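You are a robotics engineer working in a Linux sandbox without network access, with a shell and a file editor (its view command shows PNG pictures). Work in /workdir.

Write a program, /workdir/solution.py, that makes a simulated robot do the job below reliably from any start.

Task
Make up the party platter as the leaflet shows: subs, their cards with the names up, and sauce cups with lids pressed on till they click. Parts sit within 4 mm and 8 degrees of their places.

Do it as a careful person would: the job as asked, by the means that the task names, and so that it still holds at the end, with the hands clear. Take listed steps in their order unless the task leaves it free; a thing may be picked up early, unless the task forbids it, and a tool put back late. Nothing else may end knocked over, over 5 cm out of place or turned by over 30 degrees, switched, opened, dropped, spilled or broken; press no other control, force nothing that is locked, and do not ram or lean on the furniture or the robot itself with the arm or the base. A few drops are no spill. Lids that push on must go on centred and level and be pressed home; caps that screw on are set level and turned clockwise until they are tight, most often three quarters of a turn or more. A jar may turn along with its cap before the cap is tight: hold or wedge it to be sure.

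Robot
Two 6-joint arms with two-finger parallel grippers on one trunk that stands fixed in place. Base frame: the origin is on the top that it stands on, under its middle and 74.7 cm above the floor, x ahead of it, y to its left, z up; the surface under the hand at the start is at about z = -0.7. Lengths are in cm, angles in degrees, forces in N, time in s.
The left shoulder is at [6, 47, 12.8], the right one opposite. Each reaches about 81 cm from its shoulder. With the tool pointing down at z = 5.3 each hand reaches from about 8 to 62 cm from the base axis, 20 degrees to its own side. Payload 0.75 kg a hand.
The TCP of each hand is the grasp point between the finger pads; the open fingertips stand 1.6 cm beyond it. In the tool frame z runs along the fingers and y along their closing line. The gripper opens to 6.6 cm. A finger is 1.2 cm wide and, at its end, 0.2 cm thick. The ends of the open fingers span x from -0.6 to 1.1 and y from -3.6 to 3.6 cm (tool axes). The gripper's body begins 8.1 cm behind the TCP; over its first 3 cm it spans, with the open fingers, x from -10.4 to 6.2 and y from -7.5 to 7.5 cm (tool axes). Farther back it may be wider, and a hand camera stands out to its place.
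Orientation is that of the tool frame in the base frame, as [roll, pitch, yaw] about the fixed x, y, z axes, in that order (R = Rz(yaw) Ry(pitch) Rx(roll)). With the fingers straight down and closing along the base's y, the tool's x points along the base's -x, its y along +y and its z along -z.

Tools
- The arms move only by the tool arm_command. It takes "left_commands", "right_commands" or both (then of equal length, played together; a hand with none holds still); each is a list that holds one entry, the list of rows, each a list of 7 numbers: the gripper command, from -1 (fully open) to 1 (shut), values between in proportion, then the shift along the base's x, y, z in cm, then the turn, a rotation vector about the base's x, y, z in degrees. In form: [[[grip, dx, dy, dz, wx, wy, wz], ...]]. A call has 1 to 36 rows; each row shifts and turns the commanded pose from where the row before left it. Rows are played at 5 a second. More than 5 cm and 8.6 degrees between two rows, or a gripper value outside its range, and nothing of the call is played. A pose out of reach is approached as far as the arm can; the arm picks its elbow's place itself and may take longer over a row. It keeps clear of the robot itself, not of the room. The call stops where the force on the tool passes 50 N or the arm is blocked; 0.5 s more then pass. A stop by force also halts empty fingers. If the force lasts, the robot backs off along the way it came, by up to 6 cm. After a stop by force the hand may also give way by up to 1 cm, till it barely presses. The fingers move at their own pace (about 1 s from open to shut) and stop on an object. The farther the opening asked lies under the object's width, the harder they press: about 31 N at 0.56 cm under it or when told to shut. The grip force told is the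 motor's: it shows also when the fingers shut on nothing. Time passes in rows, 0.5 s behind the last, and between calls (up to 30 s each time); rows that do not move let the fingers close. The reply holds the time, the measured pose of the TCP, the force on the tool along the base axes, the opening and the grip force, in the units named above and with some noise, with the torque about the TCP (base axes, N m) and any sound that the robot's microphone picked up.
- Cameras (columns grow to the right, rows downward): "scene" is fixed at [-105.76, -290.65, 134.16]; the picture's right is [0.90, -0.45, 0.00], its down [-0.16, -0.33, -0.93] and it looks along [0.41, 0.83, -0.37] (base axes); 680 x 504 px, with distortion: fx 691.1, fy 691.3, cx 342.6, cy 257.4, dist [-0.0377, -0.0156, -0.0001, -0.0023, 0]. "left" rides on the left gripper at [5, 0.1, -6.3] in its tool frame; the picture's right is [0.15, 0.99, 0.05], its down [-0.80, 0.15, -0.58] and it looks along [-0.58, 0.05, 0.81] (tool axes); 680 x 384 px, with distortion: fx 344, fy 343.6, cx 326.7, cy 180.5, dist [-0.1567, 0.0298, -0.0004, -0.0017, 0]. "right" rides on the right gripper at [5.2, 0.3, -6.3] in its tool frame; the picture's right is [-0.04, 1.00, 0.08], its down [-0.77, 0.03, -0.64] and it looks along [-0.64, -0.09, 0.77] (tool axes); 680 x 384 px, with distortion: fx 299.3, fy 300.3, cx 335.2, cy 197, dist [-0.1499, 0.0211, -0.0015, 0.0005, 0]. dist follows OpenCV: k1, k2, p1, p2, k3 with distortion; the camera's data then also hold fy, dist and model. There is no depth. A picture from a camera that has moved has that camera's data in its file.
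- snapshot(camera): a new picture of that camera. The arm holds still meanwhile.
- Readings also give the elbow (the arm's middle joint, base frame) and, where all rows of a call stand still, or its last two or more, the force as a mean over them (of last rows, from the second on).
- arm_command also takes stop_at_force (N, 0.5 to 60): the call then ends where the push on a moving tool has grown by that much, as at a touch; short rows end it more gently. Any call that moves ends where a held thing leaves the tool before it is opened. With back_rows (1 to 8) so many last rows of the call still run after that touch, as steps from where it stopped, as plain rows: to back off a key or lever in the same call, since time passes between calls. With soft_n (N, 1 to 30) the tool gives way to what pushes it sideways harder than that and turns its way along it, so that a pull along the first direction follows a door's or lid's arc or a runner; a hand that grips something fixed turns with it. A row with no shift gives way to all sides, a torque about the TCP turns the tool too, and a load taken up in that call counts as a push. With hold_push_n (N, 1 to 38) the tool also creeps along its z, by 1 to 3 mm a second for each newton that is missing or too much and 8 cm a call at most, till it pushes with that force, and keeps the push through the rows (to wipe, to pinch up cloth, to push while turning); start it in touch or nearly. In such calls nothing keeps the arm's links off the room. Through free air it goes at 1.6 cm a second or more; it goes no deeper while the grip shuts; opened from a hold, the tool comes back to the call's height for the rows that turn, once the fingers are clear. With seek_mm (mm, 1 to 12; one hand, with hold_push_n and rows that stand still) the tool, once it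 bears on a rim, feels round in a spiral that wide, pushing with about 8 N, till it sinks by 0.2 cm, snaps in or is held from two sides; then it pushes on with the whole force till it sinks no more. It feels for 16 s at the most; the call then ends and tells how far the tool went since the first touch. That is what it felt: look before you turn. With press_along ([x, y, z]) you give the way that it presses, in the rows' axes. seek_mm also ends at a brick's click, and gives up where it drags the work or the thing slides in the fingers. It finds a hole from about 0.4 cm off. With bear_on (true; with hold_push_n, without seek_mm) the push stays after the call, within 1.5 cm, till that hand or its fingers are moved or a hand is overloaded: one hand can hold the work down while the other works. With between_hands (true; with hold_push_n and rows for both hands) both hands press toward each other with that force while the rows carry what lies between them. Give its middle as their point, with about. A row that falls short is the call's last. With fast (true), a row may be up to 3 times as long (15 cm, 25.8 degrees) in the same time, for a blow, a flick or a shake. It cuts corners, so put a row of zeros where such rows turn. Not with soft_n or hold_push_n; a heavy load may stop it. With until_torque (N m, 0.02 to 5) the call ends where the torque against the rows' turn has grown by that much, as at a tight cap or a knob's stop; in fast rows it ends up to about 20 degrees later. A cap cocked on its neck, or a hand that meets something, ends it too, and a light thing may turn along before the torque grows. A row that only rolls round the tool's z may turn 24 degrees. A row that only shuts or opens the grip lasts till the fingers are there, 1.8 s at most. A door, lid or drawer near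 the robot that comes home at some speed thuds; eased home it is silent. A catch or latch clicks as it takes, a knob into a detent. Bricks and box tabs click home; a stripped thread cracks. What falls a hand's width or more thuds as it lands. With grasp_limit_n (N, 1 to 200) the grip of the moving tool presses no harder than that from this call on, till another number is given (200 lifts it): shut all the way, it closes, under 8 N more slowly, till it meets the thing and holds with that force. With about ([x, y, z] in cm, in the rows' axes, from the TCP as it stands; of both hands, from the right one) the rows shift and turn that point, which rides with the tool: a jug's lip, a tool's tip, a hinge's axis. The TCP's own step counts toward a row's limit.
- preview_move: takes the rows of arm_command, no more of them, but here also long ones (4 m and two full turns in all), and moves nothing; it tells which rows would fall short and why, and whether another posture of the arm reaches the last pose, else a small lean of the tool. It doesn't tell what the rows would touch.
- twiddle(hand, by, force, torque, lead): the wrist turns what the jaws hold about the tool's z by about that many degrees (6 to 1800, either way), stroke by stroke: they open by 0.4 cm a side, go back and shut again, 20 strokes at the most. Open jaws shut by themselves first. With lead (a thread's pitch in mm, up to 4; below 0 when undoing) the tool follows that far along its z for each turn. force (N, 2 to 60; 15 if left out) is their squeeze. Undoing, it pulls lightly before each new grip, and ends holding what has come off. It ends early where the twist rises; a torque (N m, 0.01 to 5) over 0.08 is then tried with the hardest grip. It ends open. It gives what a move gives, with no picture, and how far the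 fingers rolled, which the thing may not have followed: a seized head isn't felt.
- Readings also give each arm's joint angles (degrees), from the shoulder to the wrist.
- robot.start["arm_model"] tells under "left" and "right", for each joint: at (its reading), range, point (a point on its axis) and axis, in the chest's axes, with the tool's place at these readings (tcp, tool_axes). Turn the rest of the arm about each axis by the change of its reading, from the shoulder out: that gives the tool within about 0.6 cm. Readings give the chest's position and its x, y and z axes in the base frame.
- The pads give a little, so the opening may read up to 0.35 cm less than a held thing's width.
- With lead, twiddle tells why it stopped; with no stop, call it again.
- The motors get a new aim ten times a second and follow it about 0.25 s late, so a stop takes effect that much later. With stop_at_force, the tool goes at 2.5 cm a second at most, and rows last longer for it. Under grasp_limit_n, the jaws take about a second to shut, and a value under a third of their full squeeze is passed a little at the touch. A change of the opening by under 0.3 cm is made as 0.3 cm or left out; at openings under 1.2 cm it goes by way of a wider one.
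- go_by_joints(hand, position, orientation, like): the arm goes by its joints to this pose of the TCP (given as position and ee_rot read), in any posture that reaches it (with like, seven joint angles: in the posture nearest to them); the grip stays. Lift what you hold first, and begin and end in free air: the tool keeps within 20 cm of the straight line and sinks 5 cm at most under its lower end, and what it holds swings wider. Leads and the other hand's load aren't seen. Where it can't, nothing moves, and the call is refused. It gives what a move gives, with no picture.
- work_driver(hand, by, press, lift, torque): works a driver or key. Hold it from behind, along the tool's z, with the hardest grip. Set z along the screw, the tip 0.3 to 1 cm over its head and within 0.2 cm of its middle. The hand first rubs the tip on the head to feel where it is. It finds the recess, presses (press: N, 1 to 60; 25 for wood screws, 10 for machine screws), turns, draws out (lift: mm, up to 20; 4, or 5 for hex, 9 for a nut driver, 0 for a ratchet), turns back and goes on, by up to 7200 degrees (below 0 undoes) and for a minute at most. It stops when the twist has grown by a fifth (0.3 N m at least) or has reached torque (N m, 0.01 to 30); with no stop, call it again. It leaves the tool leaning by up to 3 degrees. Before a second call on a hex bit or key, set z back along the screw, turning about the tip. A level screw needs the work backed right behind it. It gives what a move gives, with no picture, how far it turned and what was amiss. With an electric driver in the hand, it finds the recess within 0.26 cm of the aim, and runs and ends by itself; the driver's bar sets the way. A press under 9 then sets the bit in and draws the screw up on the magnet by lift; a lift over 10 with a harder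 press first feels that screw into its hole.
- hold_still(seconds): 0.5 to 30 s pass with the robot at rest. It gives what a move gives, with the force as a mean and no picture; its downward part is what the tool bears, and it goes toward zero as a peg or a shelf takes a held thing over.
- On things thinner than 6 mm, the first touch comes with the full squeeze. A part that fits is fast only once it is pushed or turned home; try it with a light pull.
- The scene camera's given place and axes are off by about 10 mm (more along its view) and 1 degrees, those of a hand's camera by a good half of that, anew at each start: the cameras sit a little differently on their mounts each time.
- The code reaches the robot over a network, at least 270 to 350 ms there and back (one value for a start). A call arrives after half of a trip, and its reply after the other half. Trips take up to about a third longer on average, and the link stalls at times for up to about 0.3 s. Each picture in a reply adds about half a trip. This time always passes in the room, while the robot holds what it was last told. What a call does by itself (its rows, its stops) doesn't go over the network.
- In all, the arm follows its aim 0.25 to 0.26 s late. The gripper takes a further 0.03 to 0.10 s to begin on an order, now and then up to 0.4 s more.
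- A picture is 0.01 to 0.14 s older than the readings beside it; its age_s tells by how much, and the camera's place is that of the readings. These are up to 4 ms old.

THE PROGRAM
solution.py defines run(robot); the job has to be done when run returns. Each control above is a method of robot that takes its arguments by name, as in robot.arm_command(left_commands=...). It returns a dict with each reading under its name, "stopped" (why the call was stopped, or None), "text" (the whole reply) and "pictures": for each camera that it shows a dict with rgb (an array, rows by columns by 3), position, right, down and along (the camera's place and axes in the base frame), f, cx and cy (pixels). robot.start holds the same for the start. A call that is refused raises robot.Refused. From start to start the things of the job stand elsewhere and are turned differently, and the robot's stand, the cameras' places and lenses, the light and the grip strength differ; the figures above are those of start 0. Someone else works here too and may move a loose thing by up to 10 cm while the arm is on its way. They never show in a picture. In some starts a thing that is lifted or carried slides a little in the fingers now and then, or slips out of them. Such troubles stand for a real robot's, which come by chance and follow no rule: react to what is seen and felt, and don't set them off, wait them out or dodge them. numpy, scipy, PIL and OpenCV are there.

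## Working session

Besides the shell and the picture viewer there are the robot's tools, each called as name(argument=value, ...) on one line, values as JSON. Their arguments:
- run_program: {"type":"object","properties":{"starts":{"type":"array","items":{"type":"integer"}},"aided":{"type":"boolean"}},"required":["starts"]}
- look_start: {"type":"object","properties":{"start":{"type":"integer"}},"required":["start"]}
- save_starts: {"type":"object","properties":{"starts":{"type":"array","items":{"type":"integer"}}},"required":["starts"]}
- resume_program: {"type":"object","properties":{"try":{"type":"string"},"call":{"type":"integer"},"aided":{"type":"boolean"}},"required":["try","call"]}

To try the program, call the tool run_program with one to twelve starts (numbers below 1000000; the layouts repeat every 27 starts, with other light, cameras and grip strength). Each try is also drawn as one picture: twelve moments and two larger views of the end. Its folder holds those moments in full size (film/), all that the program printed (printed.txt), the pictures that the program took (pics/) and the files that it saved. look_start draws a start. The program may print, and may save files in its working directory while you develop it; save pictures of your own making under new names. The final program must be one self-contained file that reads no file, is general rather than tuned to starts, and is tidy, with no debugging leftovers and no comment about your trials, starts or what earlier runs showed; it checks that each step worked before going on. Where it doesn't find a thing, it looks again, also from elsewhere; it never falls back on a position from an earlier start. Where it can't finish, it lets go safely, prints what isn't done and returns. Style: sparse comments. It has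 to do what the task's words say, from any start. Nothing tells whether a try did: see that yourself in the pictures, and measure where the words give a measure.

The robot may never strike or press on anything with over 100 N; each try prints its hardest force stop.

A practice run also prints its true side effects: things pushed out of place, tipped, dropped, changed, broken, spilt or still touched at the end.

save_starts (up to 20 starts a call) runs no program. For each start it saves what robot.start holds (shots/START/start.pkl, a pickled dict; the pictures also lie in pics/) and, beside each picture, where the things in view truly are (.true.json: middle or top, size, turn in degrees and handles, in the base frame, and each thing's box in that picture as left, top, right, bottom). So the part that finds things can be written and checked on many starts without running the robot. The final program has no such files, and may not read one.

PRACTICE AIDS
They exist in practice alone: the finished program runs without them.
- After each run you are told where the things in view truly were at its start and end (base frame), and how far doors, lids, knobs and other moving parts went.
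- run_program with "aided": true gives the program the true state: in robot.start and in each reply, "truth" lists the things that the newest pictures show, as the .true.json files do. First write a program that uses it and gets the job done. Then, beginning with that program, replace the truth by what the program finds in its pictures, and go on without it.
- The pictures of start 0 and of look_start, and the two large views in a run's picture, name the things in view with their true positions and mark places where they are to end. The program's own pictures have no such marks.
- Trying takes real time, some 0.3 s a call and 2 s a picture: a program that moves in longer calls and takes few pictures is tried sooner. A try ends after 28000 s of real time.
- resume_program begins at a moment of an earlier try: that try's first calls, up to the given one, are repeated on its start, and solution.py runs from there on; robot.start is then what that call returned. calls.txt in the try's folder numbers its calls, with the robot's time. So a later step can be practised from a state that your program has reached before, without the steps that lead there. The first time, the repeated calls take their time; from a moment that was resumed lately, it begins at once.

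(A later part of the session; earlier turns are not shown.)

```bash
cd /workdir && ls -la . src dev runs | head -120 && cat src/a_geom.py src/b_vision.py
```

```text
.:
total 68
drwxr-xr-x   8 agent agent  4096 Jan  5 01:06 .
drwxr-xr-x  22 root  root   4096 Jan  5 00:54 ..
drwxr-xr-x   2 agent agent  4096 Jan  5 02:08 dev
drwxr-xr-x   2 agent agent  4096 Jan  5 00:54 pics
drwxr-xr-x  28 agent agent  4096 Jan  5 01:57 runs
drwxr-xr-x 102 agent agent  4096 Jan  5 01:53 shots
-rw-r--r--   1 agent agent 36608 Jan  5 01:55 solution.py
drwxr-xr-x   2 agent agent  4096 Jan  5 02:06 src
drwxr-xr-x   3 agent agent  4096 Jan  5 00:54 start0

dev:
total 308
drwxr-xr-x 2 agent agent   4096 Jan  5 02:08 .
drwxr-xr-x 8 agent agent   4096 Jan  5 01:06 ..
-rw-r--r-- 1 agent agent   4311 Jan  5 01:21 cal.pkl
-rw-r--r-- 1 agent agent   1117 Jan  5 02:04 col1.py
-rw-r--r-- 1 agent agent   1698 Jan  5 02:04 common.py
-rw-r--r-- 1 agent agent   1384 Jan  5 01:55 cover.py
-rw-r--r-- 1 agent agent   1225 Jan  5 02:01 crops.py
-rw-r--r-- 1 agent agent   1846 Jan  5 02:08 det1.py
-rw-r--r-- 1 agent agent   1224 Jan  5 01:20 fg1.py
-rw-r--r-- 1 agent agent   1403 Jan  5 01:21 fg2.py
-rw-r--r-- 1 agent agent 205168 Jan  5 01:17 fits2.pkl
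-rw-r--r-- 1 agent agent   1641 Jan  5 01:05 lay.py
-rw-r--r-- 1 agent agent   2105 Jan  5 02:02 leaf1.py
-rw-r--r-- 1 agent agent    816 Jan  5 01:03 mont.py
-rw-r--r-- 1 agent agent    721 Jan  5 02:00 ortho.py
-rw-r--r-- 1 agent agent    694 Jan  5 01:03 ov.py
-rw-r--r-- 1 agent agent   3828 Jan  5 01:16 pl1.py
-rw-r--r-- 1 agent agent   2877 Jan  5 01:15 pl2.py
-rw-r--r-- 1 agent agent   2307 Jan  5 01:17 pl3.py
-rw-r--r-- 1 agent agent   2554 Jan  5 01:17 pl4.py
-rw-r--r-- 1 agent agent   1393 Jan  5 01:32 sag.py
-rw-r--r-- 1 agent agent   1887 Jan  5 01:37 sag2.py
-rw-r--r-- 1 agent agent   1741 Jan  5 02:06 shape.py
-rw-r--r-- 1 agent agent    332 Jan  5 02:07 shape2.py
-rw-r--r-- 1 agent agent   1721 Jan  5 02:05 sub1.py
-rw-r--r-- 1 agent agent    376 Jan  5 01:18 t.py

runs:
total 112
drwxr-xr-x 28 agent agent 4096 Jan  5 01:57 .
drwxr-xr-x  8 agent agent 4096 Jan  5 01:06 ..
drwxr-xr-x  3 agent agent 4096 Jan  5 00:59 002_start1
drwxr-xr-x  4 agent agent 4096 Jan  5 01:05 004_start0
drwxr-xr-x  4 agent agent 4096 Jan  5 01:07 005_start0
drwxr-xr-x  4 agent agent 4096 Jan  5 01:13 006_start0
drwxr-xr-x  4 agent agent 4096 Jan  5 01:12 006_start10
drwxr-xr-x  4 agent agent 4096 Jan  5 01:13 006_start13
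drwxr-xr-x  4 agent agent 4096 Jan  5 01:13 006_start24
drwxr-xr-x  4 agent agent 4096 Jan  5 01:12 006_start3
drwxr-xr-x  4 agent agent 4096 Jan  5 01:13 006_start5
drwxr-xr-x  4 agent agent 4096 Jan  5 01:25 007_start0
drwxr-xr-x  4 agent agent 4096 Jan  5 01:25 007_start16
drwxr-xr-x  4 agent agent 4096 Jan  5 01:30 008_start0
drwxr-xr-x  4 agent agent 4096 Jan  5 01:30 008_start13
drwxr-xr-x  4 agent agent 4096 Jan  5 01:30 008_start16
drwxr-xr-x  4 agent agent 4096 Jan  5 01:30 008_start5
drwxr-xr-x  4 agent agent 4096 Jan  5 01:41 009_start0
drwxr-xr-x  4 agent agent 4096 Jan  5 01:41 009_start16
drwxr-xr-x  4 agent agent 4096 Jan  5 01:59 013_start1
drwxr-xr-x  4 agent agent 4096 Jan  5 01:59 013_start2
drwxr-xr-x  4 agent agent 4096 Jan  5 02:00 013_start27
drwxr-xr-x  4 agent agent 4096 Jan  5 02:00 013_start3
drwxr-xr-x  4 agent agent 4096 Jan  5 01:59 013_start4
drwxr-xr-x  4 agent agent 4096 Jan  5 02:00 013_start5
drwxr-xr-x  4 agent agent 4096 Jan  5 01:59 013_start6
drwxr-xr-x  4 agent agent 4096 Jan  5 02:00 013_start7
drwxr-xr-x  4 agent agent 4096 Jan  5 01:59 013_start8

src:
total 84
drwxr-xr-x 2 agent agent  4096 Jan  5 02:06 .
drwxr-xr-x 8 agent agent  4096 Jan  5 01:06 ..
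-rw-r--r-- 1 agent agent  4568 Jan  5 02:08 a_geom.py
-rw-r--r-- 1 agent agent 10358 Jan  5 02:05 b_vision.py
-rw-r--r-- 1 agent agent 10251 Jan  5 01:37 c_arm.py
-rw-r--r-- 1 agent agent  7048 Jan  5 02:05 d_platter.py
-rw-r--r-- 1 agent agent 15117 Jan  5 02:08 e_parts.py
-rw-r--r-- 1 agent agent  1243 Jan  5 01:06 x_exp1.py
-rw-r--r-- 1 agent agent  2361 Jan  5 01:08 x_exp2.py
-rw-r--r-- 1 agent agent  1795 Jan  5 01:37 x_exp3.py
-rw-r--r-- 1 agent agent  4561 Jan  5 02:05 x_survey.py
import itertools

import cv2
import numpy as np
from scipy import ndimage
from scipy.optimize import least_squares, linear_sum_assignment
from scipy.spatial.transform import Rotation

HANDS = ("left", "right")
UP = np.array([0.0, 0.0, 1.0])


# ---------------------------------------------------------------- geometry

def unit(v):
    v = np.asarray(v, float)
    return v / np.maximum(np.linalg.norm(v, axis=-1, keepdims=True), 1e-12)


def wrap(angle, period=360.0):
    return (angle + period / 2) % period - period / 2


def turn(vector):
    return cv2.Rodrigues(np.radians(np.asarray(vector, float)))[0]


def turn_of(R):
    return Rotation.from_matrix(R[:3, :3]).as_rotvec(degrees=True)


def rot_x(a):
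    c, s = np.cos(np.radians(a)), np.sin(np.radians(a))
    return np.array([[1, 0, 0], [0, c, -s], [0, s, c]])


def rot_y(a):
    c, s = np.cos(np.radians(a)), np.sin(np.radians(a))
    return np.array([[c, 0, s], [0, 1, 0], [-s, 0, c]])


def rot_z(a):
    c, s = np.cos(np.radians(a)), np.sin(np.radians(a))
    return np.array([[c, -s, 0], [s, c, 0], [0, 0, 1]])


def pose(p=(0, 0, 0), R=None):
    T = np.eye(4)
    T[:3, 3] = p
    if R is not None:
        T[:3, :3] = R[:3, :3]
    return T


def inv(T):
    return pose(-T[:3, :3].T @ T[:3, 3], T[:3, :3].T)


def apply(T, points):
    return np.asarray(points, float) @ T[:3, :3].T + T[:3, 3]


def nudge(v):
    return pose(v[:3], turn(v[3:6]))


def shifted(T, d):
    return pose(T[:3, 3] + d, T)


def difference(A, B):
    """Shift and turn, in base axes, that lead from pose B to pose A."""
    return np.r_[A[:3, 3] - B[:3, 3], turn_of(A[:3, :3] @ B[:3, :3].T)]


def moved(T, d):
    return pose(T[:3, 3] + d[:3], turn(d[3:]) @ T[:3, :3])


def bearing(v):
    return np.degrees(np.arctan2(v[1], v[0]))


def heading(a):
    return np.array([np.cos(np.radians(a)), np.sin(np.radians(a)), 0.0])


def angle_between(a, b):
    return np.degrees(np.arccos(np.clip(unit(a) @ unit(b), -1, 1)))


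def downward(yaw, pitch=0.0, roll=0.0):
    """Tool axes: fingers down, camera facing yaw, fingers swung ahead by pitch and to the left by roll."""
    return rot_z(yaw) @ rot_x(roll) @ rot_y(180 - pitch)


class Kinematics:
    """Waist, shoulder, elbow and a spherical wrist; both arms count their angles alike."""

    def __init__(self, model, chest):
        points = np.array(model["point"]) + chest
        self.shoulder = points[1]
        upper = points[3] - points[1]
        self.upper = np.linalg.norm(upper)
        self.fore = np.linalg.norm(points[5] - points[3])
        self.hand = np.linalg.norm(np.array(model["tcp"]) + chest - points[5])
        out = heading(bearing(points[5] - points[1]))
        self.crank = np.degrees(np.arctan2(upper @ out, upper[2])) - model["at"][1]
        self.limits = np.array(model["range"])[[0, 1, 3, 4, 5, 6]]

    def chain(self, q):
        """Tool pose, and a point and an axis for each joint."""
        R0 = rot_z(q[0])
        elbow = self.shoulder + (R0 @ rot_y(q[1] + self.crank))[:, 2] * self.upper
        R2 = R0 @ rot_y(q[1] + q[2])
        wrist = elbow + R2[:, 2] * self.fore
        R3 = R2 @ rot_z(q[3])
        R5 = R3 @ rot_y(q[4]) @ rot_z(q[5])
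        points = np.array([self.shoulder, self.shoulder, elbow, wrist, wrist, wrist])
        axes = np.array([UP, R0[:, 1], R0[:, 1], R2[:, 2], R3[:, 1], R5[:, 2]])
        return pose(wrist + R5[:, 2] * self.hand, R5), points, axes

    def forward(self, q):
        return self.chain(q)[0]

    def slack(self, T):
        return self.upper + self.fore - np.linalg.norm(T[:3, 3] - T[:3, 2] * self.hand - self.shoulder)

    def inverse(self, T):
        w = T[:3, 3] - T[:3, 2] * self.hand - self.shoulder
        d = np.linalg.norm(w)
        bend = np.arccos(np.clip((d * d - self.upper ** 2 - self.fore ** 2) / (2 * self.upper * self.fore), -1, 1))
        lean = np.arccos(w[2] / d) - np.arctan2(self.fore * np.sin(bend), self.upper + self.fore * np.cos(bend))
        q0, q1, q2 = bearing(w), np.degrees(lean) - self.crank, np.degrees(bend) + self.crank
        M = (rot_z(q0) @ rot_y(q1 + q2)).T @ T[:3, :3]
        q4 = np.degrees(np.arccos(np.clip(M[2, 2], -1, 1)))
        return np.array([q0, q1, q2, bearing(M[:, 2]), q4, bearing([-M[2, 0], M[2, 1]])])

    def reaches(self, T, slack=1.2, spare=5.0):
        if self.slack(T) < slack:
            return False
        q = self.inverse(T)
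        inside = np.all(q > self.limits[:, 0] + spare) and np.all(q < self.limits[:, 1] - spare)
        return bool(inside and q[2] < 160 and q[4] > 15 and abs(q[3]) < 100)


# ---------------------------------------------------------------- pictures and edges

def as_bytes(image):
    return np.clip(image + 0.5, 0, 255).astype(np.uint8)


class View:
    """One picture with its lens. T is the camera's pose, free marks what the hand doesn't hide."""

    def __init__(self, picture):
        self.rgb = np.ascontiguousarray(picture["rgb"])
        self.T = pose(picture["position"], Rotation.from_matrix(
            np.c_[picture["right"], picture["down"], picture["along"]]).as_matrix())
        self.f = np.array([picture["f"], picture.get("fy", picture["f"])])
        self.centre = np.array([picture["cx"], picture["cy"]])
        self.dist = np.array(picture.get("dist", np.zeros(5)), float)
        self.size = np.array(self.rgb.shape[1::-1])
        self.free = np.ones(self.rgb.shape[:2], np.uint8)
        grey = self.rgb.astype(np.float32).mean(2)
        self.grey = as_bytes(grey)
        self.grain = 1.5 * np.median(np.abs(grey - cv2.blur(grey, (3, 3)))[::3, ::3]) + 0.2
        self.layers = {}

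    def layer(self, make, *args):
        key = (make.__name__, args)
        if key not in self.layers:
            self.layers[key] = as_bytes(make(self.rgb.astype(np.float32), *args))
        return self.layers[key]

    def lens(self, P):
        """Pixels of points in the camera's axes."""
        z = np.maximum(P[..., 2], 0.05)
        x, y = P[..., 0] / z, P[..., 1] / z
        k1, k2, p1, p2, k3 = self.dist
        r2 = np.minimum(x * x + y * y, 5.0)
        g = 1 + r2 * (k1 + r2 * (k2 + r2 * k3))
        return np.stack([x * g + 2 * p1 * x * y + p2 * (r2 + 2 * x * x),
                         y * g + p1 * (r2 + 2 * y * y) + 2 * p2 * x * y], -1) * self.f + self.centre

    def project(self, points):
        return self.lens(apply(inv(self.T), points))

    def rays(self, pixels):
        K = np.array([[self.f[0], 0, self.centre[0]], [0, self.f[1], self.centre[1]], [0, 0, 1]])
        flat = cv2.undistortPointsIter(np.asarray(pixels, float).reshape(-1, 1, 2), K, self.dist, None, None,
                                       (cv2.TERM_CRITERIA_COUNT, 30, 0))[:, 0]
        return unit(np.c_[flat, np.ones(len(flat))]) @ self.T[:3, :3].T

    def on_level(self, pixels, z):
        d = self.rays(pixels)
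        return self.T[:3, 3] + d * ((z - self.T[2, 3]) / np.minimum(d[:, 2], -0.02))[:, None]

    def clear(self, P, margin=3):
        """Which points, in the camera's axes, are in the picture and not behind the hand."""
        px = self.lens(P)
        ok = (P[..., 2] > 0.42 * np.linalg.norm(P, axis=-1))
        ok &= np.all((px > margin) & (px < self.size - 1 - margin), -1)
        at = np.round(np.where(ok[..., None], px, 0)).astype(int)
        return ok & (self.free[at[..., 1], at[..., 0]] > 0)

    def sees(self, points, margin=3):
        return self.clear(apply(inv(self.T), points), margin)


def sample(image, px):
    px = np.asarray(px, np.float32)
    flat = px.reshape(len(px), -1, 2)
    out = cv2.remap(image, flat[..., 0], flat[..., 1], cv2.INTER_LINEAR, borderMode=cv2.BORDER_REPLICATE)
    return out.reshape(px.shape[:-1] + image.shape[2:]).astype(np.float32)


def blot(view, mask, P, grow=0, value=0):
    """Paints the outline of a convex body, given by corners in the camera's axes, into a mask."""
    P = P[P[:, 2] > 0.2]
    if len(P) < 3:
        return
    hull = P[cv2.convexHull((P[:, :2] / P[:, 2:]).astype(np.float32), returnPoints=False)[:, 0]]
    t = np.linspace(0, 1, 10, endpoint=False)[None, :, None]
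    rim = (hull[:, None] * (1 - t) + np.roll(hull, -1, 0)[:, None] * t).reshape(-1, 3)
    px = np.round(np.clip(view.lens(rim), -5000, 5000)).astype(np.int32)
    cv2.fillPoly(mask, [px], value)
    if grow:
        cv2.polylines(mask, [px], True, value, int(2 * grow))


class Edges:
    """Points on a model's edges with the edges' direction and a direction towards their brighter side."""

    def __init__(self, points, along, bright):
        self.points = np.asarray(points, float)
        self.along = np.broadcast_to(along, self.points.shape).astype(float)
        self.bright = np.broadcast_to(bright, self.points.shape).astype(float)

    def __len__(self):
        return len(self.points)

    def __getitem__(self, keep):
        return Edges(self.points[keep], self.along[keep], self.bright[keep])

    def scaled(self, factor):
        return Edges(self.points * factor, self.along, self.bright)

    def facing(self, eye):
        return np.sum(unit(eye - self.points) * self.bright, 1)

    def placed(self, T):
        return Edges(apply(T, self.points), self.along @ T[:3, :3].T, self.bright @ T[:3, :3].T)

    @staticmethod
    def join(parts):
        return Edges(*(np.vstack([getattr(p, name) for p in parts]) for name in ("points", "along", "bright")))

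    @staticmethod
    def line(a, b, bright, count, inset=0.06):
        a, b = np.array(a, float), np.array(b, float)
        return Edges(a + np.linspace(inset, 1 - inset, count)[:, None] * (b - a), unit(b - a), bright)

    @staticmethod
    def circle(centre, radius, count, sign=1):
        a = np.linspace(0, 2 * np.pi, count, endpoint=False)
        out = np.c_[np.cos(a), np.sin(a), 0 * a]
        return Edges(np.array(centre) + radius * out, np.cross(UP, out), sign * out)

    @staticmethod
    def rectangle(centre, half, density):
        (x, y, z), (a, b) = centre, half
        return Edges.join(
            [Edges.line((x - a, y + s * b, z), (x + a, y + s * b, z), (0, s, 0), int(density * a) + 1) for s in (1, -1)]
            + [Edges.line((x + s * a, y - b, z), (x + s * a, y + b, z), (s, 0, 0), int(density * b) + 1,
                          0.06 if b > 1 else 0.5) for s in (1, -1)])

    def pixels(self, view):
        """Pixels and unit normals, towards the brighter side, of edges in the camera's axes."""
        px, ahead, aside = view.lens(self.points + 0.02 * np.array([0 * self.along, self.along, self.bright]))
        n = unit(ahead - px)[:, ::-1] * [-1, 1]
        return px, n * np.where(np.sum(n * (aside - px), 1) < 0, -1, 1)[:, None]


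def edge_response(image, px, n, reach, ridge=False):
    """Strength of a step (or of a bright line) at each half pixel along the normals."""
    steps = np.arange(-2 * reach - 12, 2 * reach + 13) / 2
    t = np.c_[-n[:, 1], n[:, 0]]
    grid = px[:, None, None] + steps[None, :, None, None] * n[:, None, None] \
        + np.array([-2.0, -1.0, 0.0, 1.0, 2.0])[None, None, :, None] * t[:, None, None]
    profile = sample(image, grid).mean(2)
    if ridge:
        smooth = ndimage.gaussian_filter1d(profile, 1.6, axis=1)
        sides = [smooth - np.roll(ndimage.minimum_filter1d(smooth, 9, axis=1), k, 1) for k in (7, -7)]
        response = np.minimum(-12 * ndimage.gaussian_filter1d(profile, 2.6, axis=1, order=2), np.minimum(*sides))
    else:
        response = 6 * ndimage.gaussian_filter1d(profile, 1.6, axis=1, order=1)
    return steps[11:-11], response[:, 11:-11]


def find_edges(image, px, n, reach, least, ridge=False):
    """Offsets along the normals of the likeliest edges, and their weights (0 where there is none)."""
    steps, g = edge_response(image, px, n, reach, ridge)
    mid = g[:, 1:-1]
    peak = (mid >= g[:, :-2]) & (mid > g[:, 2:]) & (mid > least)
    score = np.where(peak, np.sqrt(np.abs(mid)) * np.exp(-0.8 * (steps[1:-1] / reach) ** 2), 0)
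    k = score.argmax(1) + 1
    rows = np.arange(len(px))
    a, b, c = g[rows, k - 1], g[rows, k], g[rows, k + 1]
    offset = steps[k] + 0.25 * (a - c) / np.minimum(a - 2 * b + c, -1e-6)
    found = score.max(1) > 0
    return np.where(found, offset, 0), np.where(found, np.minimum(1, b / (4 * least)), 0)


class Fit:
    """A model's pose, with what speaks for it."""

    def __init__(self, T):
        self.T = T
        self.tried = self.hits = 0
        self.information = np.zeros((6, 6))

    @property
    def share(self):
        return self.hits / max(self.tried, 1)

    @property
    def merit(self):
        return self.hits * self.share


def slopes(view, T, points, normals):
    """How far model points move along their normals in the picture for each nudge of the model's pose."""
    P = apply(T, points)
    px = view.lens(P + 1e-3 * np.r_[np.zeros((1, 3)), T[:3, :3].T][:, None])
    g = np.sum((px[1:] - px[0]) * normals, 2).T / 1e-3
    return px[0], np.c_[g, np.radians(np.cross(points, g))]


def match_edges(view, model, T, reach):
    """Rows of model point, matching pixel, normal and weight, and the number of points tried."""
    found, tried = [np.zeros((0, 8))], 0
    for edges, image, least, ridge in model(view, inv(T)[:3, 3]):
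        edges = edges[view.clear(apply(T, edges.points))]
        if len(edges):
            px, n = edges.placed(T).pixels(view)
            offset, weight = find_edges(image, px, n, reach, least, ridge)
            found.append(np.c_[edges.points, px + offset[:, None] * n, n, weight][weight > 0])
            tried += len(edges)
    return np.vstack(found), tried


def fit_edges(views, model, T, spread, reaches, start=None):
    """Pulls a model onto the pictures. model(view, eye) lists (edges, image, least strength, ridge)."""
    fit = Fit(T if start is None else start)
    prior = np.linalg.inv(spread) if np.ndim(spread) == 2 else np.diag(1 / np.square(spread))
    for reach in reaches:
        matches = [match_edges(view, model, inv(view.T) @ fit.T, reach) for view in views]
        fit.tried, fit.hits = sum(tried for _, tried in matches), 0
        if sum(len(found) for found, _ in matches) < 6:
            break
        every = np.vstack([found for found, _ in matches])
        for width in (0.6, 0.35, 0.2, 0.15):
            px, J = map(np.vstack, zip(*(slopes(view, inv(view.T) @ fit.T, found[:, :3], found[:, 5:7])
                                         for view, (found, _) in zip(views, matches))))
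            miss = np.sum((every[:, 3:5] - px) * every[:, 5:7], 1)
            scale = max(width * reach, 0.6)
            w = every[:, 7] / (1 + (miss / scale) ** 2) ** 2 / scale ** 2
            fit.information = J.T @ (J * w[:, None])
            gone = inv(T) @ fit.T
            pull = prior @ np.r_[gone[:3, 3], turn_of(gone)]
            fit.T = fit.T @ nudge(np.linalg.solve(fit.information + prior, J.T @ (w * miss) - pull))
        fit.hits = int(np.sum(np.abs(miss) < max(1.2, 0.3 * reach)))
    return fit
```

```bash
cd /workdir && cat src/c_arm.py src/d_platter.py
```

```text
# ---------------------------------------------------------------- arms

OPEN = 6.6
TIP = np.array([0.35, 0.0, 1.6])
# Cross-sections of a finger: z, least and greatest x, and inner and outer face beyond half the opening.
FINGER = [(1.61, -0.14, 0.86, 0.0, 0.17), (-2.5, -1.6, 1.66, 0.4, 2.02), (-3.1, -1.8, 1.8, 0.45, 3.1),
          (-4.0, -2.13, 2.0, 0.55, 3.75), (-5.5, -2.7, 2.2, 0.7, 3.9), (-8.1, -2.9, 2.2, 0.9, 4.2)]


def finger_bodies(width):
    for side in (1, -1):
        rings = [[(x, side * (y + width / 2), z) for x in (x0, x1) for y in (y0, y1)] for z, x0, x1, y0, y1 in FINGER]
        for a, b in zip(rings, rings[1:]):
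            yield np.array(a + b)


def finger_edges(width):
    parts = []
    for side in (1, -1):
        for a, b, bright, count in (((0.855, 0.165, 1.6), (1.565, 1.79, -2.0), (1, 1, 1), 20),
                                    ((0.7, 0.0, 1.61), (0.0, 0.0, 1.61), (0, -1, 1), 5),
                                    ((-0.14, -0.005, 1.6), (-2.13, 0.545, -4.0), (0, -1, 0), 20)):
            ends = (np.array([a, b]) + [0, width / 2, 0]) * [1, side, 1]
            parts.append(Edges.line(*ends, np.array(bright) * [1, side, 1], count))
    return Edges.join(parts)


class Blocked(Exception):
    pass


class Arm:
    """Moves one arm in true coordinates, making up for its joint errors and its friction."""

    # Spread of the joint offsets, the base's shift and tilt, and the camera's shift and turn.
    SPREAD = np.array([1.5, 0.8, 0.8, 3, 2, 3] + [0.6, 0.4, 0.3, 0.4, 0.4] + [0.6] * 3 + [0.5] * 3)
    JOINTS = [0, 1, 3, 4, 5, 6]
    # Each joint rests off its command by its drag, its drag and its sag under load, and a local bias.
    PLAY = np.array([[0.3, 0.1, 0.15, 0.22, 0.11, 0.36], [0, 0.17, 0.25, 0, 0, 0], [0, 0.36, 0.4, 0.3, 0.5, 0], [0] * 6])
    PLAY_SPREAD = np.array([[0.06] * 6, [0, 0.04, 0.06, 0, 0, 0], [0, 0.06, 0.1, 0.3, 0.3, 0], [0.08] * 6])

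    def __init__(self, robot, name):
        self.robot, self.name = robot, name
        start = robot.start
        model, chest = start["arm_model"][name], np.array(start["chest position"])
        self.kin = Kinematics(model, chest)
        self.side = np.sign(self.kin.shoulder[1])
        tool = pose(np.array(model["tcp"]) + chest, Rotation.from_matrix(np.array(model["tool_axes"]).T).as_matrix())
        self.signs = np.sign(np.sum(self.kin.chain(self.kin.inverse(tool))[2] * np.array(model["axis"])[self.JOINTS], 1))
        picture = start["pictures"].get(name) or robot.snapshot(camera=name)["pictures"][name]
        self.given_mount = inv(tool) @ View(picture).T
        self.set_errors(np.zeros(len(self.SPREAD)))
        self.read(start)
        self.asked = self.width
        self.play = self.PLAY.copy()
        self.doubt = np.diag(np.r_[np.zeros(6), self.PLAY_SPREAD.ravel()] ** 2)
        self.lose_aim(0.3)
        self.load = None

    def set_errors(self, errors):
        self.errors = errors
        about = pose(self.kin.shoulder)
        self.base = about @ nudge([*errors[6:11], 0]) @ inv(about)
        self.mount = self.given_mount @ nudge(errors[11:])

    def true(self, q):
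        return self.base @ self.kin.forward(q + self.errors[:6])

    def motor(self, T):
        return self.kin.inverse(inv(self.base) @ T) - self.errors[:6]

    def reaches(self, T, slack=0.7):
        return self.kin.reaches(inv(self.base) @ T, slack, 7.0)

    def drawn_in(self, T, slack=0.9):
        """The pose, moved level towards the shoulder as far as needed to be in reach."""
        w = T[:3, 3] - T[:3, 2] * self.kin.hand - apply(self.base, self.kin.shoulder)
        most = np.sqrt(max((self.kin.upper + self.kin.fore - slack) ** 2 - w[2] ** 2, 100))
        return shifted(T, -heading(bearing(w)) * max(np.hypot(*w[:2]) - most, 0))

    @property
    def T(self):
        return self.true(self.q)

    def read(self, reply):
        self.reply = reply
        q = self.signs * np.array(reply[self.name + "_joint angles"])[self.JOINTS]
        T, points, axes = self.kin.chain(q)
        J = np.radians(np.cross(axes, T[:3, 3] - points)).T
        miss = np.array(reply[self.name + "_position"]) - T[:3, 3]
        self.q = q + J.T @ np.linalg.solve(J @ J.T + 0.15 * np.eye(3), miss)
        self.width = reply[self.name + "_gripper_width"]
        self.force = np.array(reply[self.name + "_ft_force"])

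    def send(self, steps, **options):
        grip = float(np.clip(1 - 2 * self.asked / OPEN, -1, 1))
        rows = [[grip, *map(float, step)] for step in steps]
        self.read(self.robot.arm_command(**{self.name + "_commands": [rows]}, **options))
        return not self.reply["stopped"] and "out of reach" not in self.reply["text"]

    def lag_terms(self, q, way):
        T, points, axes = self.kin.chain(q)
        levers = [-np.cross(axes, c - points)[:, 2] / 30 for c in (points[2], points[3], T[:3, 3])]
        weight = levers[0] * (np.arange(6) < 2) + levers[1] + 0.7 * levers[2]
        return np.array([-way, -way * np.abs(weight), weight, np.ones(6)])

    def aim_for(self, q, way, push=0):
        return self.kin.forward(q + push - np.sum(self.lag_terms(q, way) * self.play, 0))

    def lose_aim(self, by=1.0):
        self.aim = self.aim_for(self.q, np.zeros(6))
        self.doubt[:6], self.doubt[:, :6] = 0, 0
        self.doubt[:6, :6] = by ** 2 * np.eye(6)

    def follow(self, path, rest=1, free=True, **options):
        """Plays poses one a row. Each joint is led by its lag, which free moves keep measuring."""
        start, aim, steps = self.q, self.aim, []
        q, way, run, pace = start, np.zeros(6), np.zeros(6), 0
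        for T in path:
            change = self.motor(T) - q
            go = np.abs(change) > 0.03
            run = np.where(go & (np.sign(change) != way), 0, run) + go * np.abs(change)
            way = np.where(go, np.sign(change), way)
            q, pace = q + go * change, 0.5 * pace + np.abs(change).max()
            last, aim = aim, self.aim_for(q, way)
            step = difference(aim, last)
            pieces = int(max(np.linalg.norm(step[:3]) / 4.95, np.linalg.norm(step[3:]) / 8.5)) + 1
            steps += [step / pieces] * pieces
        steps += [np.zeros(6)] * rest
        for k in range(0, len(steps), 36):
            if not self.send(steps[k:k + 36], **options):
                self.lose_aim()
                raise Blocked(self.reply["stopped"] or "out of reach")
        self.aim = aim
        fade = np.r_[np.ones(24), [np.exp(-np.abs(q - start).max() / 30)] * 6]
        self.doubt = self.doubt * np.outer(fade, fade) + np.diag((1 - fade ** 2) * self.PLAY_SPREAD[3, 0] ** 2)
        if free:
            self.learn_play(q, way, np.where(run > 0.1, 0.06 + 0.015 * pace, np.where(way, 0.12, 10)))

    def learn_play(self, q, way, noise):
        T, points, axes = self.kin.chain(q)
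        J = np.c_[np.radians(np.cross(axes, T[:3, 3] - points)), axes @ T[:3, :3]].T
        H = np.hstack([np.linalg.inv(J), *map(np.diag, self.lag_terms(q, way))])
        gain = self.doubt @ H.T @ np.linalg.inv(H @ self.doubt @ H.T + np.diag(noise ** 2))
        change = gain @ (self.q - q)
        self.aim = shifted(self.aim @ pose(R=turn(change[3:6])), change[:3])
        self.play += change[6:].reshape(4, 6)
        self.doubt -= gain @ H @ self.doubt

    def line(self, A, B, step=3.0):
        d = difference(B, A)
        count = int(max(np.linalg.norm(d[:3]) / step, np.linalg.norm(d[3:]) / 7)) + 1
        return [moved(A, d * k / count) for k in range(1, count + 1)]

    def arc(self, A, B, step=4.2):
        """A way on which the wrist swings round the shoulder while the tool turns about the vertical."""
        qa, qb = self.motor(A), self.motor(B)
        about = (qb[0] - qa[0]) - (qb[5] - qa[5])
        M = B[:3, :3] @ A[:3, :3].T
        yaw = about + wrap(bearing([M[0, 0] + M[1, 1], M[1, 0] - M[0, 1]]) - about)
        lean = turn_of(rot_z(-yaw) @ M)
        wrists = [T[:3, 3] - T[:3, 2] * self.kin.hand - self.kin.shoulder for T in (A, B)]
        a, b = (np.array([bearing(w), np.hypot(*w[:2]), w[2]]) for w in wrists)

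        def at(t):
            swing, out, up = a + t * (b - a)
            R = rot_z(t * yaw) @ turn(t * lean) @ A[:3, :3]
            return pose(self.kin.shoulder + heading(swing) * out + up * UP + R[:, 2] * self.kin.hand, R)

        probe = [at(t) for t in np.linspace(0, 1, 9)]
        d = np.array([difference(n, p) for p, n in zip(probe, probe[1:])])
        count = int(8 * max(np.linalg.norm(d[:, :3], axis=1).max() / step, np.linalg.norm(d[:, 3:], axis=1).max() / 7.8)) + 1
        return [at(k / count) for k in range(1, count + 1)]

    def glide(self, T, step=3.0, **options):
        self.follow(self.line(self.T, T, step), **options)

    def settle(self, T, within=0.06, tries=3):
        for _ in range(tries):
            d = difference(T, self.T)
            if np.linalg.norm(d[:3] * [1, 1, 0.5]) < within and np.linalg.norm(d[3:]) < 8 * within:
                break
            self.follow([T], rest=2)

    def jaws(self, width, force=None):
        self.asked = width
        self.send([np.zeros(6)], **({"grasp_limit_n": force} if force else {}))

    def look(self):
        view = View(self.robot.snapshot(camera=self.name)["pictures"][self.name])
        view.hand, view.width = self.name, self.width
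        view.q = self.kin.inverse(view.T @ inv(self.given_mount))
        return self.locate(view)

    def locate(self, view):
        view.tool = self.true(view.q)
        view.T = view.tool @ self.mount
        view.free = np.ones_like(view.free)
        for body in finger_bodies(view.width):
            blot(view, view.free, apply(inv(self.mount), body), 5)
        return view

    def spot(self, swing, out, z, yaw=0.0, pitch=-12.0):
        """A pose given round the shoulder; swing and yaw count towards the other arm."""
        return pose(self.kin.shoulder * [1, 1, 0] + heading(-self.side * swing) * out + z * UP,
                    downward(-self.side * (swing + yaw), pitch))

    def aimed_at(self, point, distance, R):
        """The pose with axes R that has the point in view just beyond the fingertips."""
        eye = self.mount[:3, 3]
        return pose(point - R @ (eye + distance * unit(np.array([1.6, 0, 1.6]) - eye)), R)


# ---------------------------------------------------------------- platter and calibration

class Platter:
    """Its frame lies in the middle of its top, with y towards the card slots. Sizes are for scale 1."""

    HALF, HEIGHT, DEPTH = (16.0, 12.63), 1.78, 1.265
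    POCKETS = [[(x, y, 0) for y in (6.093, -1.265)] for x in (-10.32, 0, 10.32)]
    SLOTS = [(x, 11.167, 0) for x in (-10.32, 0, 10.32)]
    WELLS = [(7.79 * k, -8.948, 0) for k in (-1.5, -0.5, 0.5, 1.5)]
    RIM = Edges.rectangle((0, 0, 0), HALF, 2.5)
    FOOT = Edges.rectangle((0, 0, -HEIGHT), HALF, 2.5)
    HOLLOWS = Edges.join([Edges.rectangle(c, (4.584, 3.005), 2.5) for c in sum(POCKETS, [])]
                         + [Edges.circle(c, 2.577, 24) for c in WELLS])
    SLITS = Edges.join([Edges.rectangle(c, (3.25, 0.172), 2.5) for c in SLOTS])

    def __init__(self, T, scale):
        self.T, self.scale = T, scale

    def outline(self, view, eye):
        rim, foot = self.RIM.scaled(self.scale), self.FOOT.scaled(self.scale)
        return [(Edges.join([rim[rim.facing(eye) < 0], foot[foot.facing(eye) > 0]]), view.layer(not_black), 12, False)]

    def model(self, view, eye):
        rim, hollows, slits = (e.scaled(self.scale) for e in (self.RIM, self.HOLLOWS, self.SLITS))
        return [(Edges.join([rim[rim.facing(eye) < 0], hollows[hollows.facing(eye) < -0.12], slits]),
                 view.grey, 1 + 1.5 * view.grain, False)]

    def lock(self, view, T, spread=(2, 2, 1.5, 3, 3, 5), tries=8):
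        """Fits the platter in a view from a rough guess of its pose."""
        best = fit_edges([view], self.model, T, spread, (14, 9, 6, 4, 3))
        random = np.random.default_rng(0)
        for k in range(tries):
            if best.share > 0.9:
                break
            start = T @ nudge(random.normal(size=6) * spread * min(0.1 * k, 0.5))
            start = fit_edges([view], self.outline, T, spread, (35, 22, 14, 8), start).T
            best = max(best, fit_edges([view], self.model, T, spread, (12, 8, 5, 3, 3), start), key=lambda f: f.merit)
        return best


def not_black(rgb):
    return np.minimum(2 * rgb.max(2) - rgb.min(2), 170)


def level_grid(x, y, z, pitch):
    X, Y = np.meshgrid(np.arange(*x, pitch), np.arange(*y, pitch), indexing="ij")
    return np.stack([X, Y, np.full_like(X, z)], -1)


def search_platter(view, scale, top):
    """Looks for a black oblong on the table and fits the platter to it, each way round."""
    pitch = 0.6
    grid = level_grid((0, 80), (-60, 60), top, pitch)
    seen = view.sees(grid)
    tone = sample(view.layer(not_black), view.project(grid))
    black = (seen * np.clip((135 - tone) / 25, -1, 1)).astype(np.float32)
    around = level_grid((-23.4, 23.5), (-23.4, 23.5), 0, pitch)
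    guesses = []
    for yaw in range(0, 180, 6):
        beyond = (np.abs(around @ rot_z(yaw))[..., :2] - np.multiply(Platter.HALF, scale)).max(2)
        score = cv2.filter2D(black, -1, np.where(beyond < 0, 1.0, -1.5 * (beyond < 3)), borderType=cv2.BORDER_CONSTANT)
        guesses.append((score.max(), yaw, grid[np.unravel_index(score.argmax(), score.shape)]))
    _, yaw, centre = max(guesses, key=lambda g: g[0])
    platter, best = Platter(None, scale), Fit(None)
    for extra in (0, 180, 90, 270):
        fit = platter.lock(view, pose(centre, rot_z(yaw + extra)), (3, 3, 3, 4, 4, 8), 4)
        best = max(best, fit, key=lambda f: f.share * (f.hits > 120))
        if best.share > 0.93:
            break
    return best


def measure_mount(arm, views):
    """Fits of the fingers in the given views; they tie the camera to the fingertips."""
    shifts = np.array(list(itertools.product(np.arange(-1.6, 1.61, 0.16), repeat=3)))
    score = 0
    for view in views:
        edges = finger_edges(view.width)[::3].placed(inv(arm.given_mount))
        n = edges.pixels(view)[1]
        px = view.lens(edges.points + shifts[:, None])
        image = view.layer(not_black)
        score = score + sum(sample(image, px + d * n) - sample(image, px - d * n) for d in (3, 7)).sum(1)
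    start = pose(shifts[score.argmax()]) @ inv(arm.given_mount)
    fits = []
    for view in views:
        view.free = np.ones_like(view.free)
        fit = fit_edges([view], lambda v, eye: [(finger_edges(v.width), v.grey, 8, False)],
                        view.T @ start, (0.3, 0.3, 0.3, 1, 1, 1), (10, 6, 4, 3))
        fit.T = inv(view.T) @ fit.T
        if fit.share > 0.6:
            fits.append(fit)
    return fits


def twists(frame, points, axes):
    """Nudges of a frame for a degree about each of the axes through the points."""
    return np.c_[np.radians(np.cross(axes, frame[:3, 3] - points)) @ frame[:3, :3], axes @ frame[:3, :3]].T


def slides(frame, axes):
    return np.c_[axes @ frame[:3, :3], 0 * axes].T


def calibrate(arms, platter, sights, fingers):
    """Solves for both arms' errors and the platter's pose and scale. Returns each sight's misfit."""
    n = len(Arm.SPREAD)
    spread = np.r_[Arm.SPREAD, Arm.SPREAD, 1e3, 1e3, 0.6, 1e3, 0.06]
    for _ in range(5):
        now = np.r_[arms[0].errors, arms[1].errors, 0, 0, platter.T[2, 3] - 1.2, 0, platter.scale - 0.96]
        H, g, misfits = np.diag(spread ** -2), -now * spread ** -2, []

        def add(fit, seen, expected, J, factor=1.0):
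            gone = inv(seen) @ expected
            miss = np.r_[gone[:3, 3], turn_of(gone)]
            W = np.linalg.inv(np.linalg.inv(fit.information * factor + 1e-6 * np.eye(6))
                              + np.diag([0.02] * 3 + [0.04] * 3) ** 2)
            misfit = miss @ W @ miss
            W /= 1 + misfit / 25
            H[:] += J.T @ W @ J
            g[:] -= J.T @ W @ miss
            return misfit

        for k, arm in enumerate(arms):
            for fit in fingers[arm.name]:
                J, axes = np.zeros((6, len(g))), arm.mount[:3, :3].T
                J[:, k * n + 11:k * n + n] = -np.c_[slides(pose(), axes), twists(pose(), arm.mount[:3, 3], axes)]
                add(fit, fit.T, inv(arm.mount), J, 0.05)
        for view, fit, scale in sights:
            k = HANDS.index(view.hand)
            arm, P = arms[k], platter.T
            tool, points, axes = arm.kin.chain(view.q + arm.errors[:6])
            camera = arm.base @ tool @ arm.mount
            J = np.zeros((6, len(g)))
            J[:, k * n:k * n + n] = -np.c_[
                twists(P, apply(arm.base, points), axes @ arm.base[:3, :3].T), slides(P, np.eye(3)),
                twists(P, arm.kin.shoulder, np.eye(3)[:2]), slides(P, camera[:3, :3].T),
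                twists(P, camera[:3, 3], camera[:3, :3].T)]
            J[:, -5:-1] = np.eye(6)[:, [0, 1, 2, 5]]
            J[:3, -1] = inv(fit.T)[:3, 3] / scale
            misfits.append(add(fit, pose(fit.T[:3, 3] * platter.scale / scale, fit.T), inv(camera) @ P, J, 0.1))
        step = np.linalg.solve(H, g)
        for k, arm in enumerate(arms):
            arm.set_errors(arm.errors + step[k * n:k * n + n])
        platter.T = platter.T @ nudge([*step[-5:-2], 0, 0, step[-2]])
        platter.scale += step[-1]
    return misfits
```

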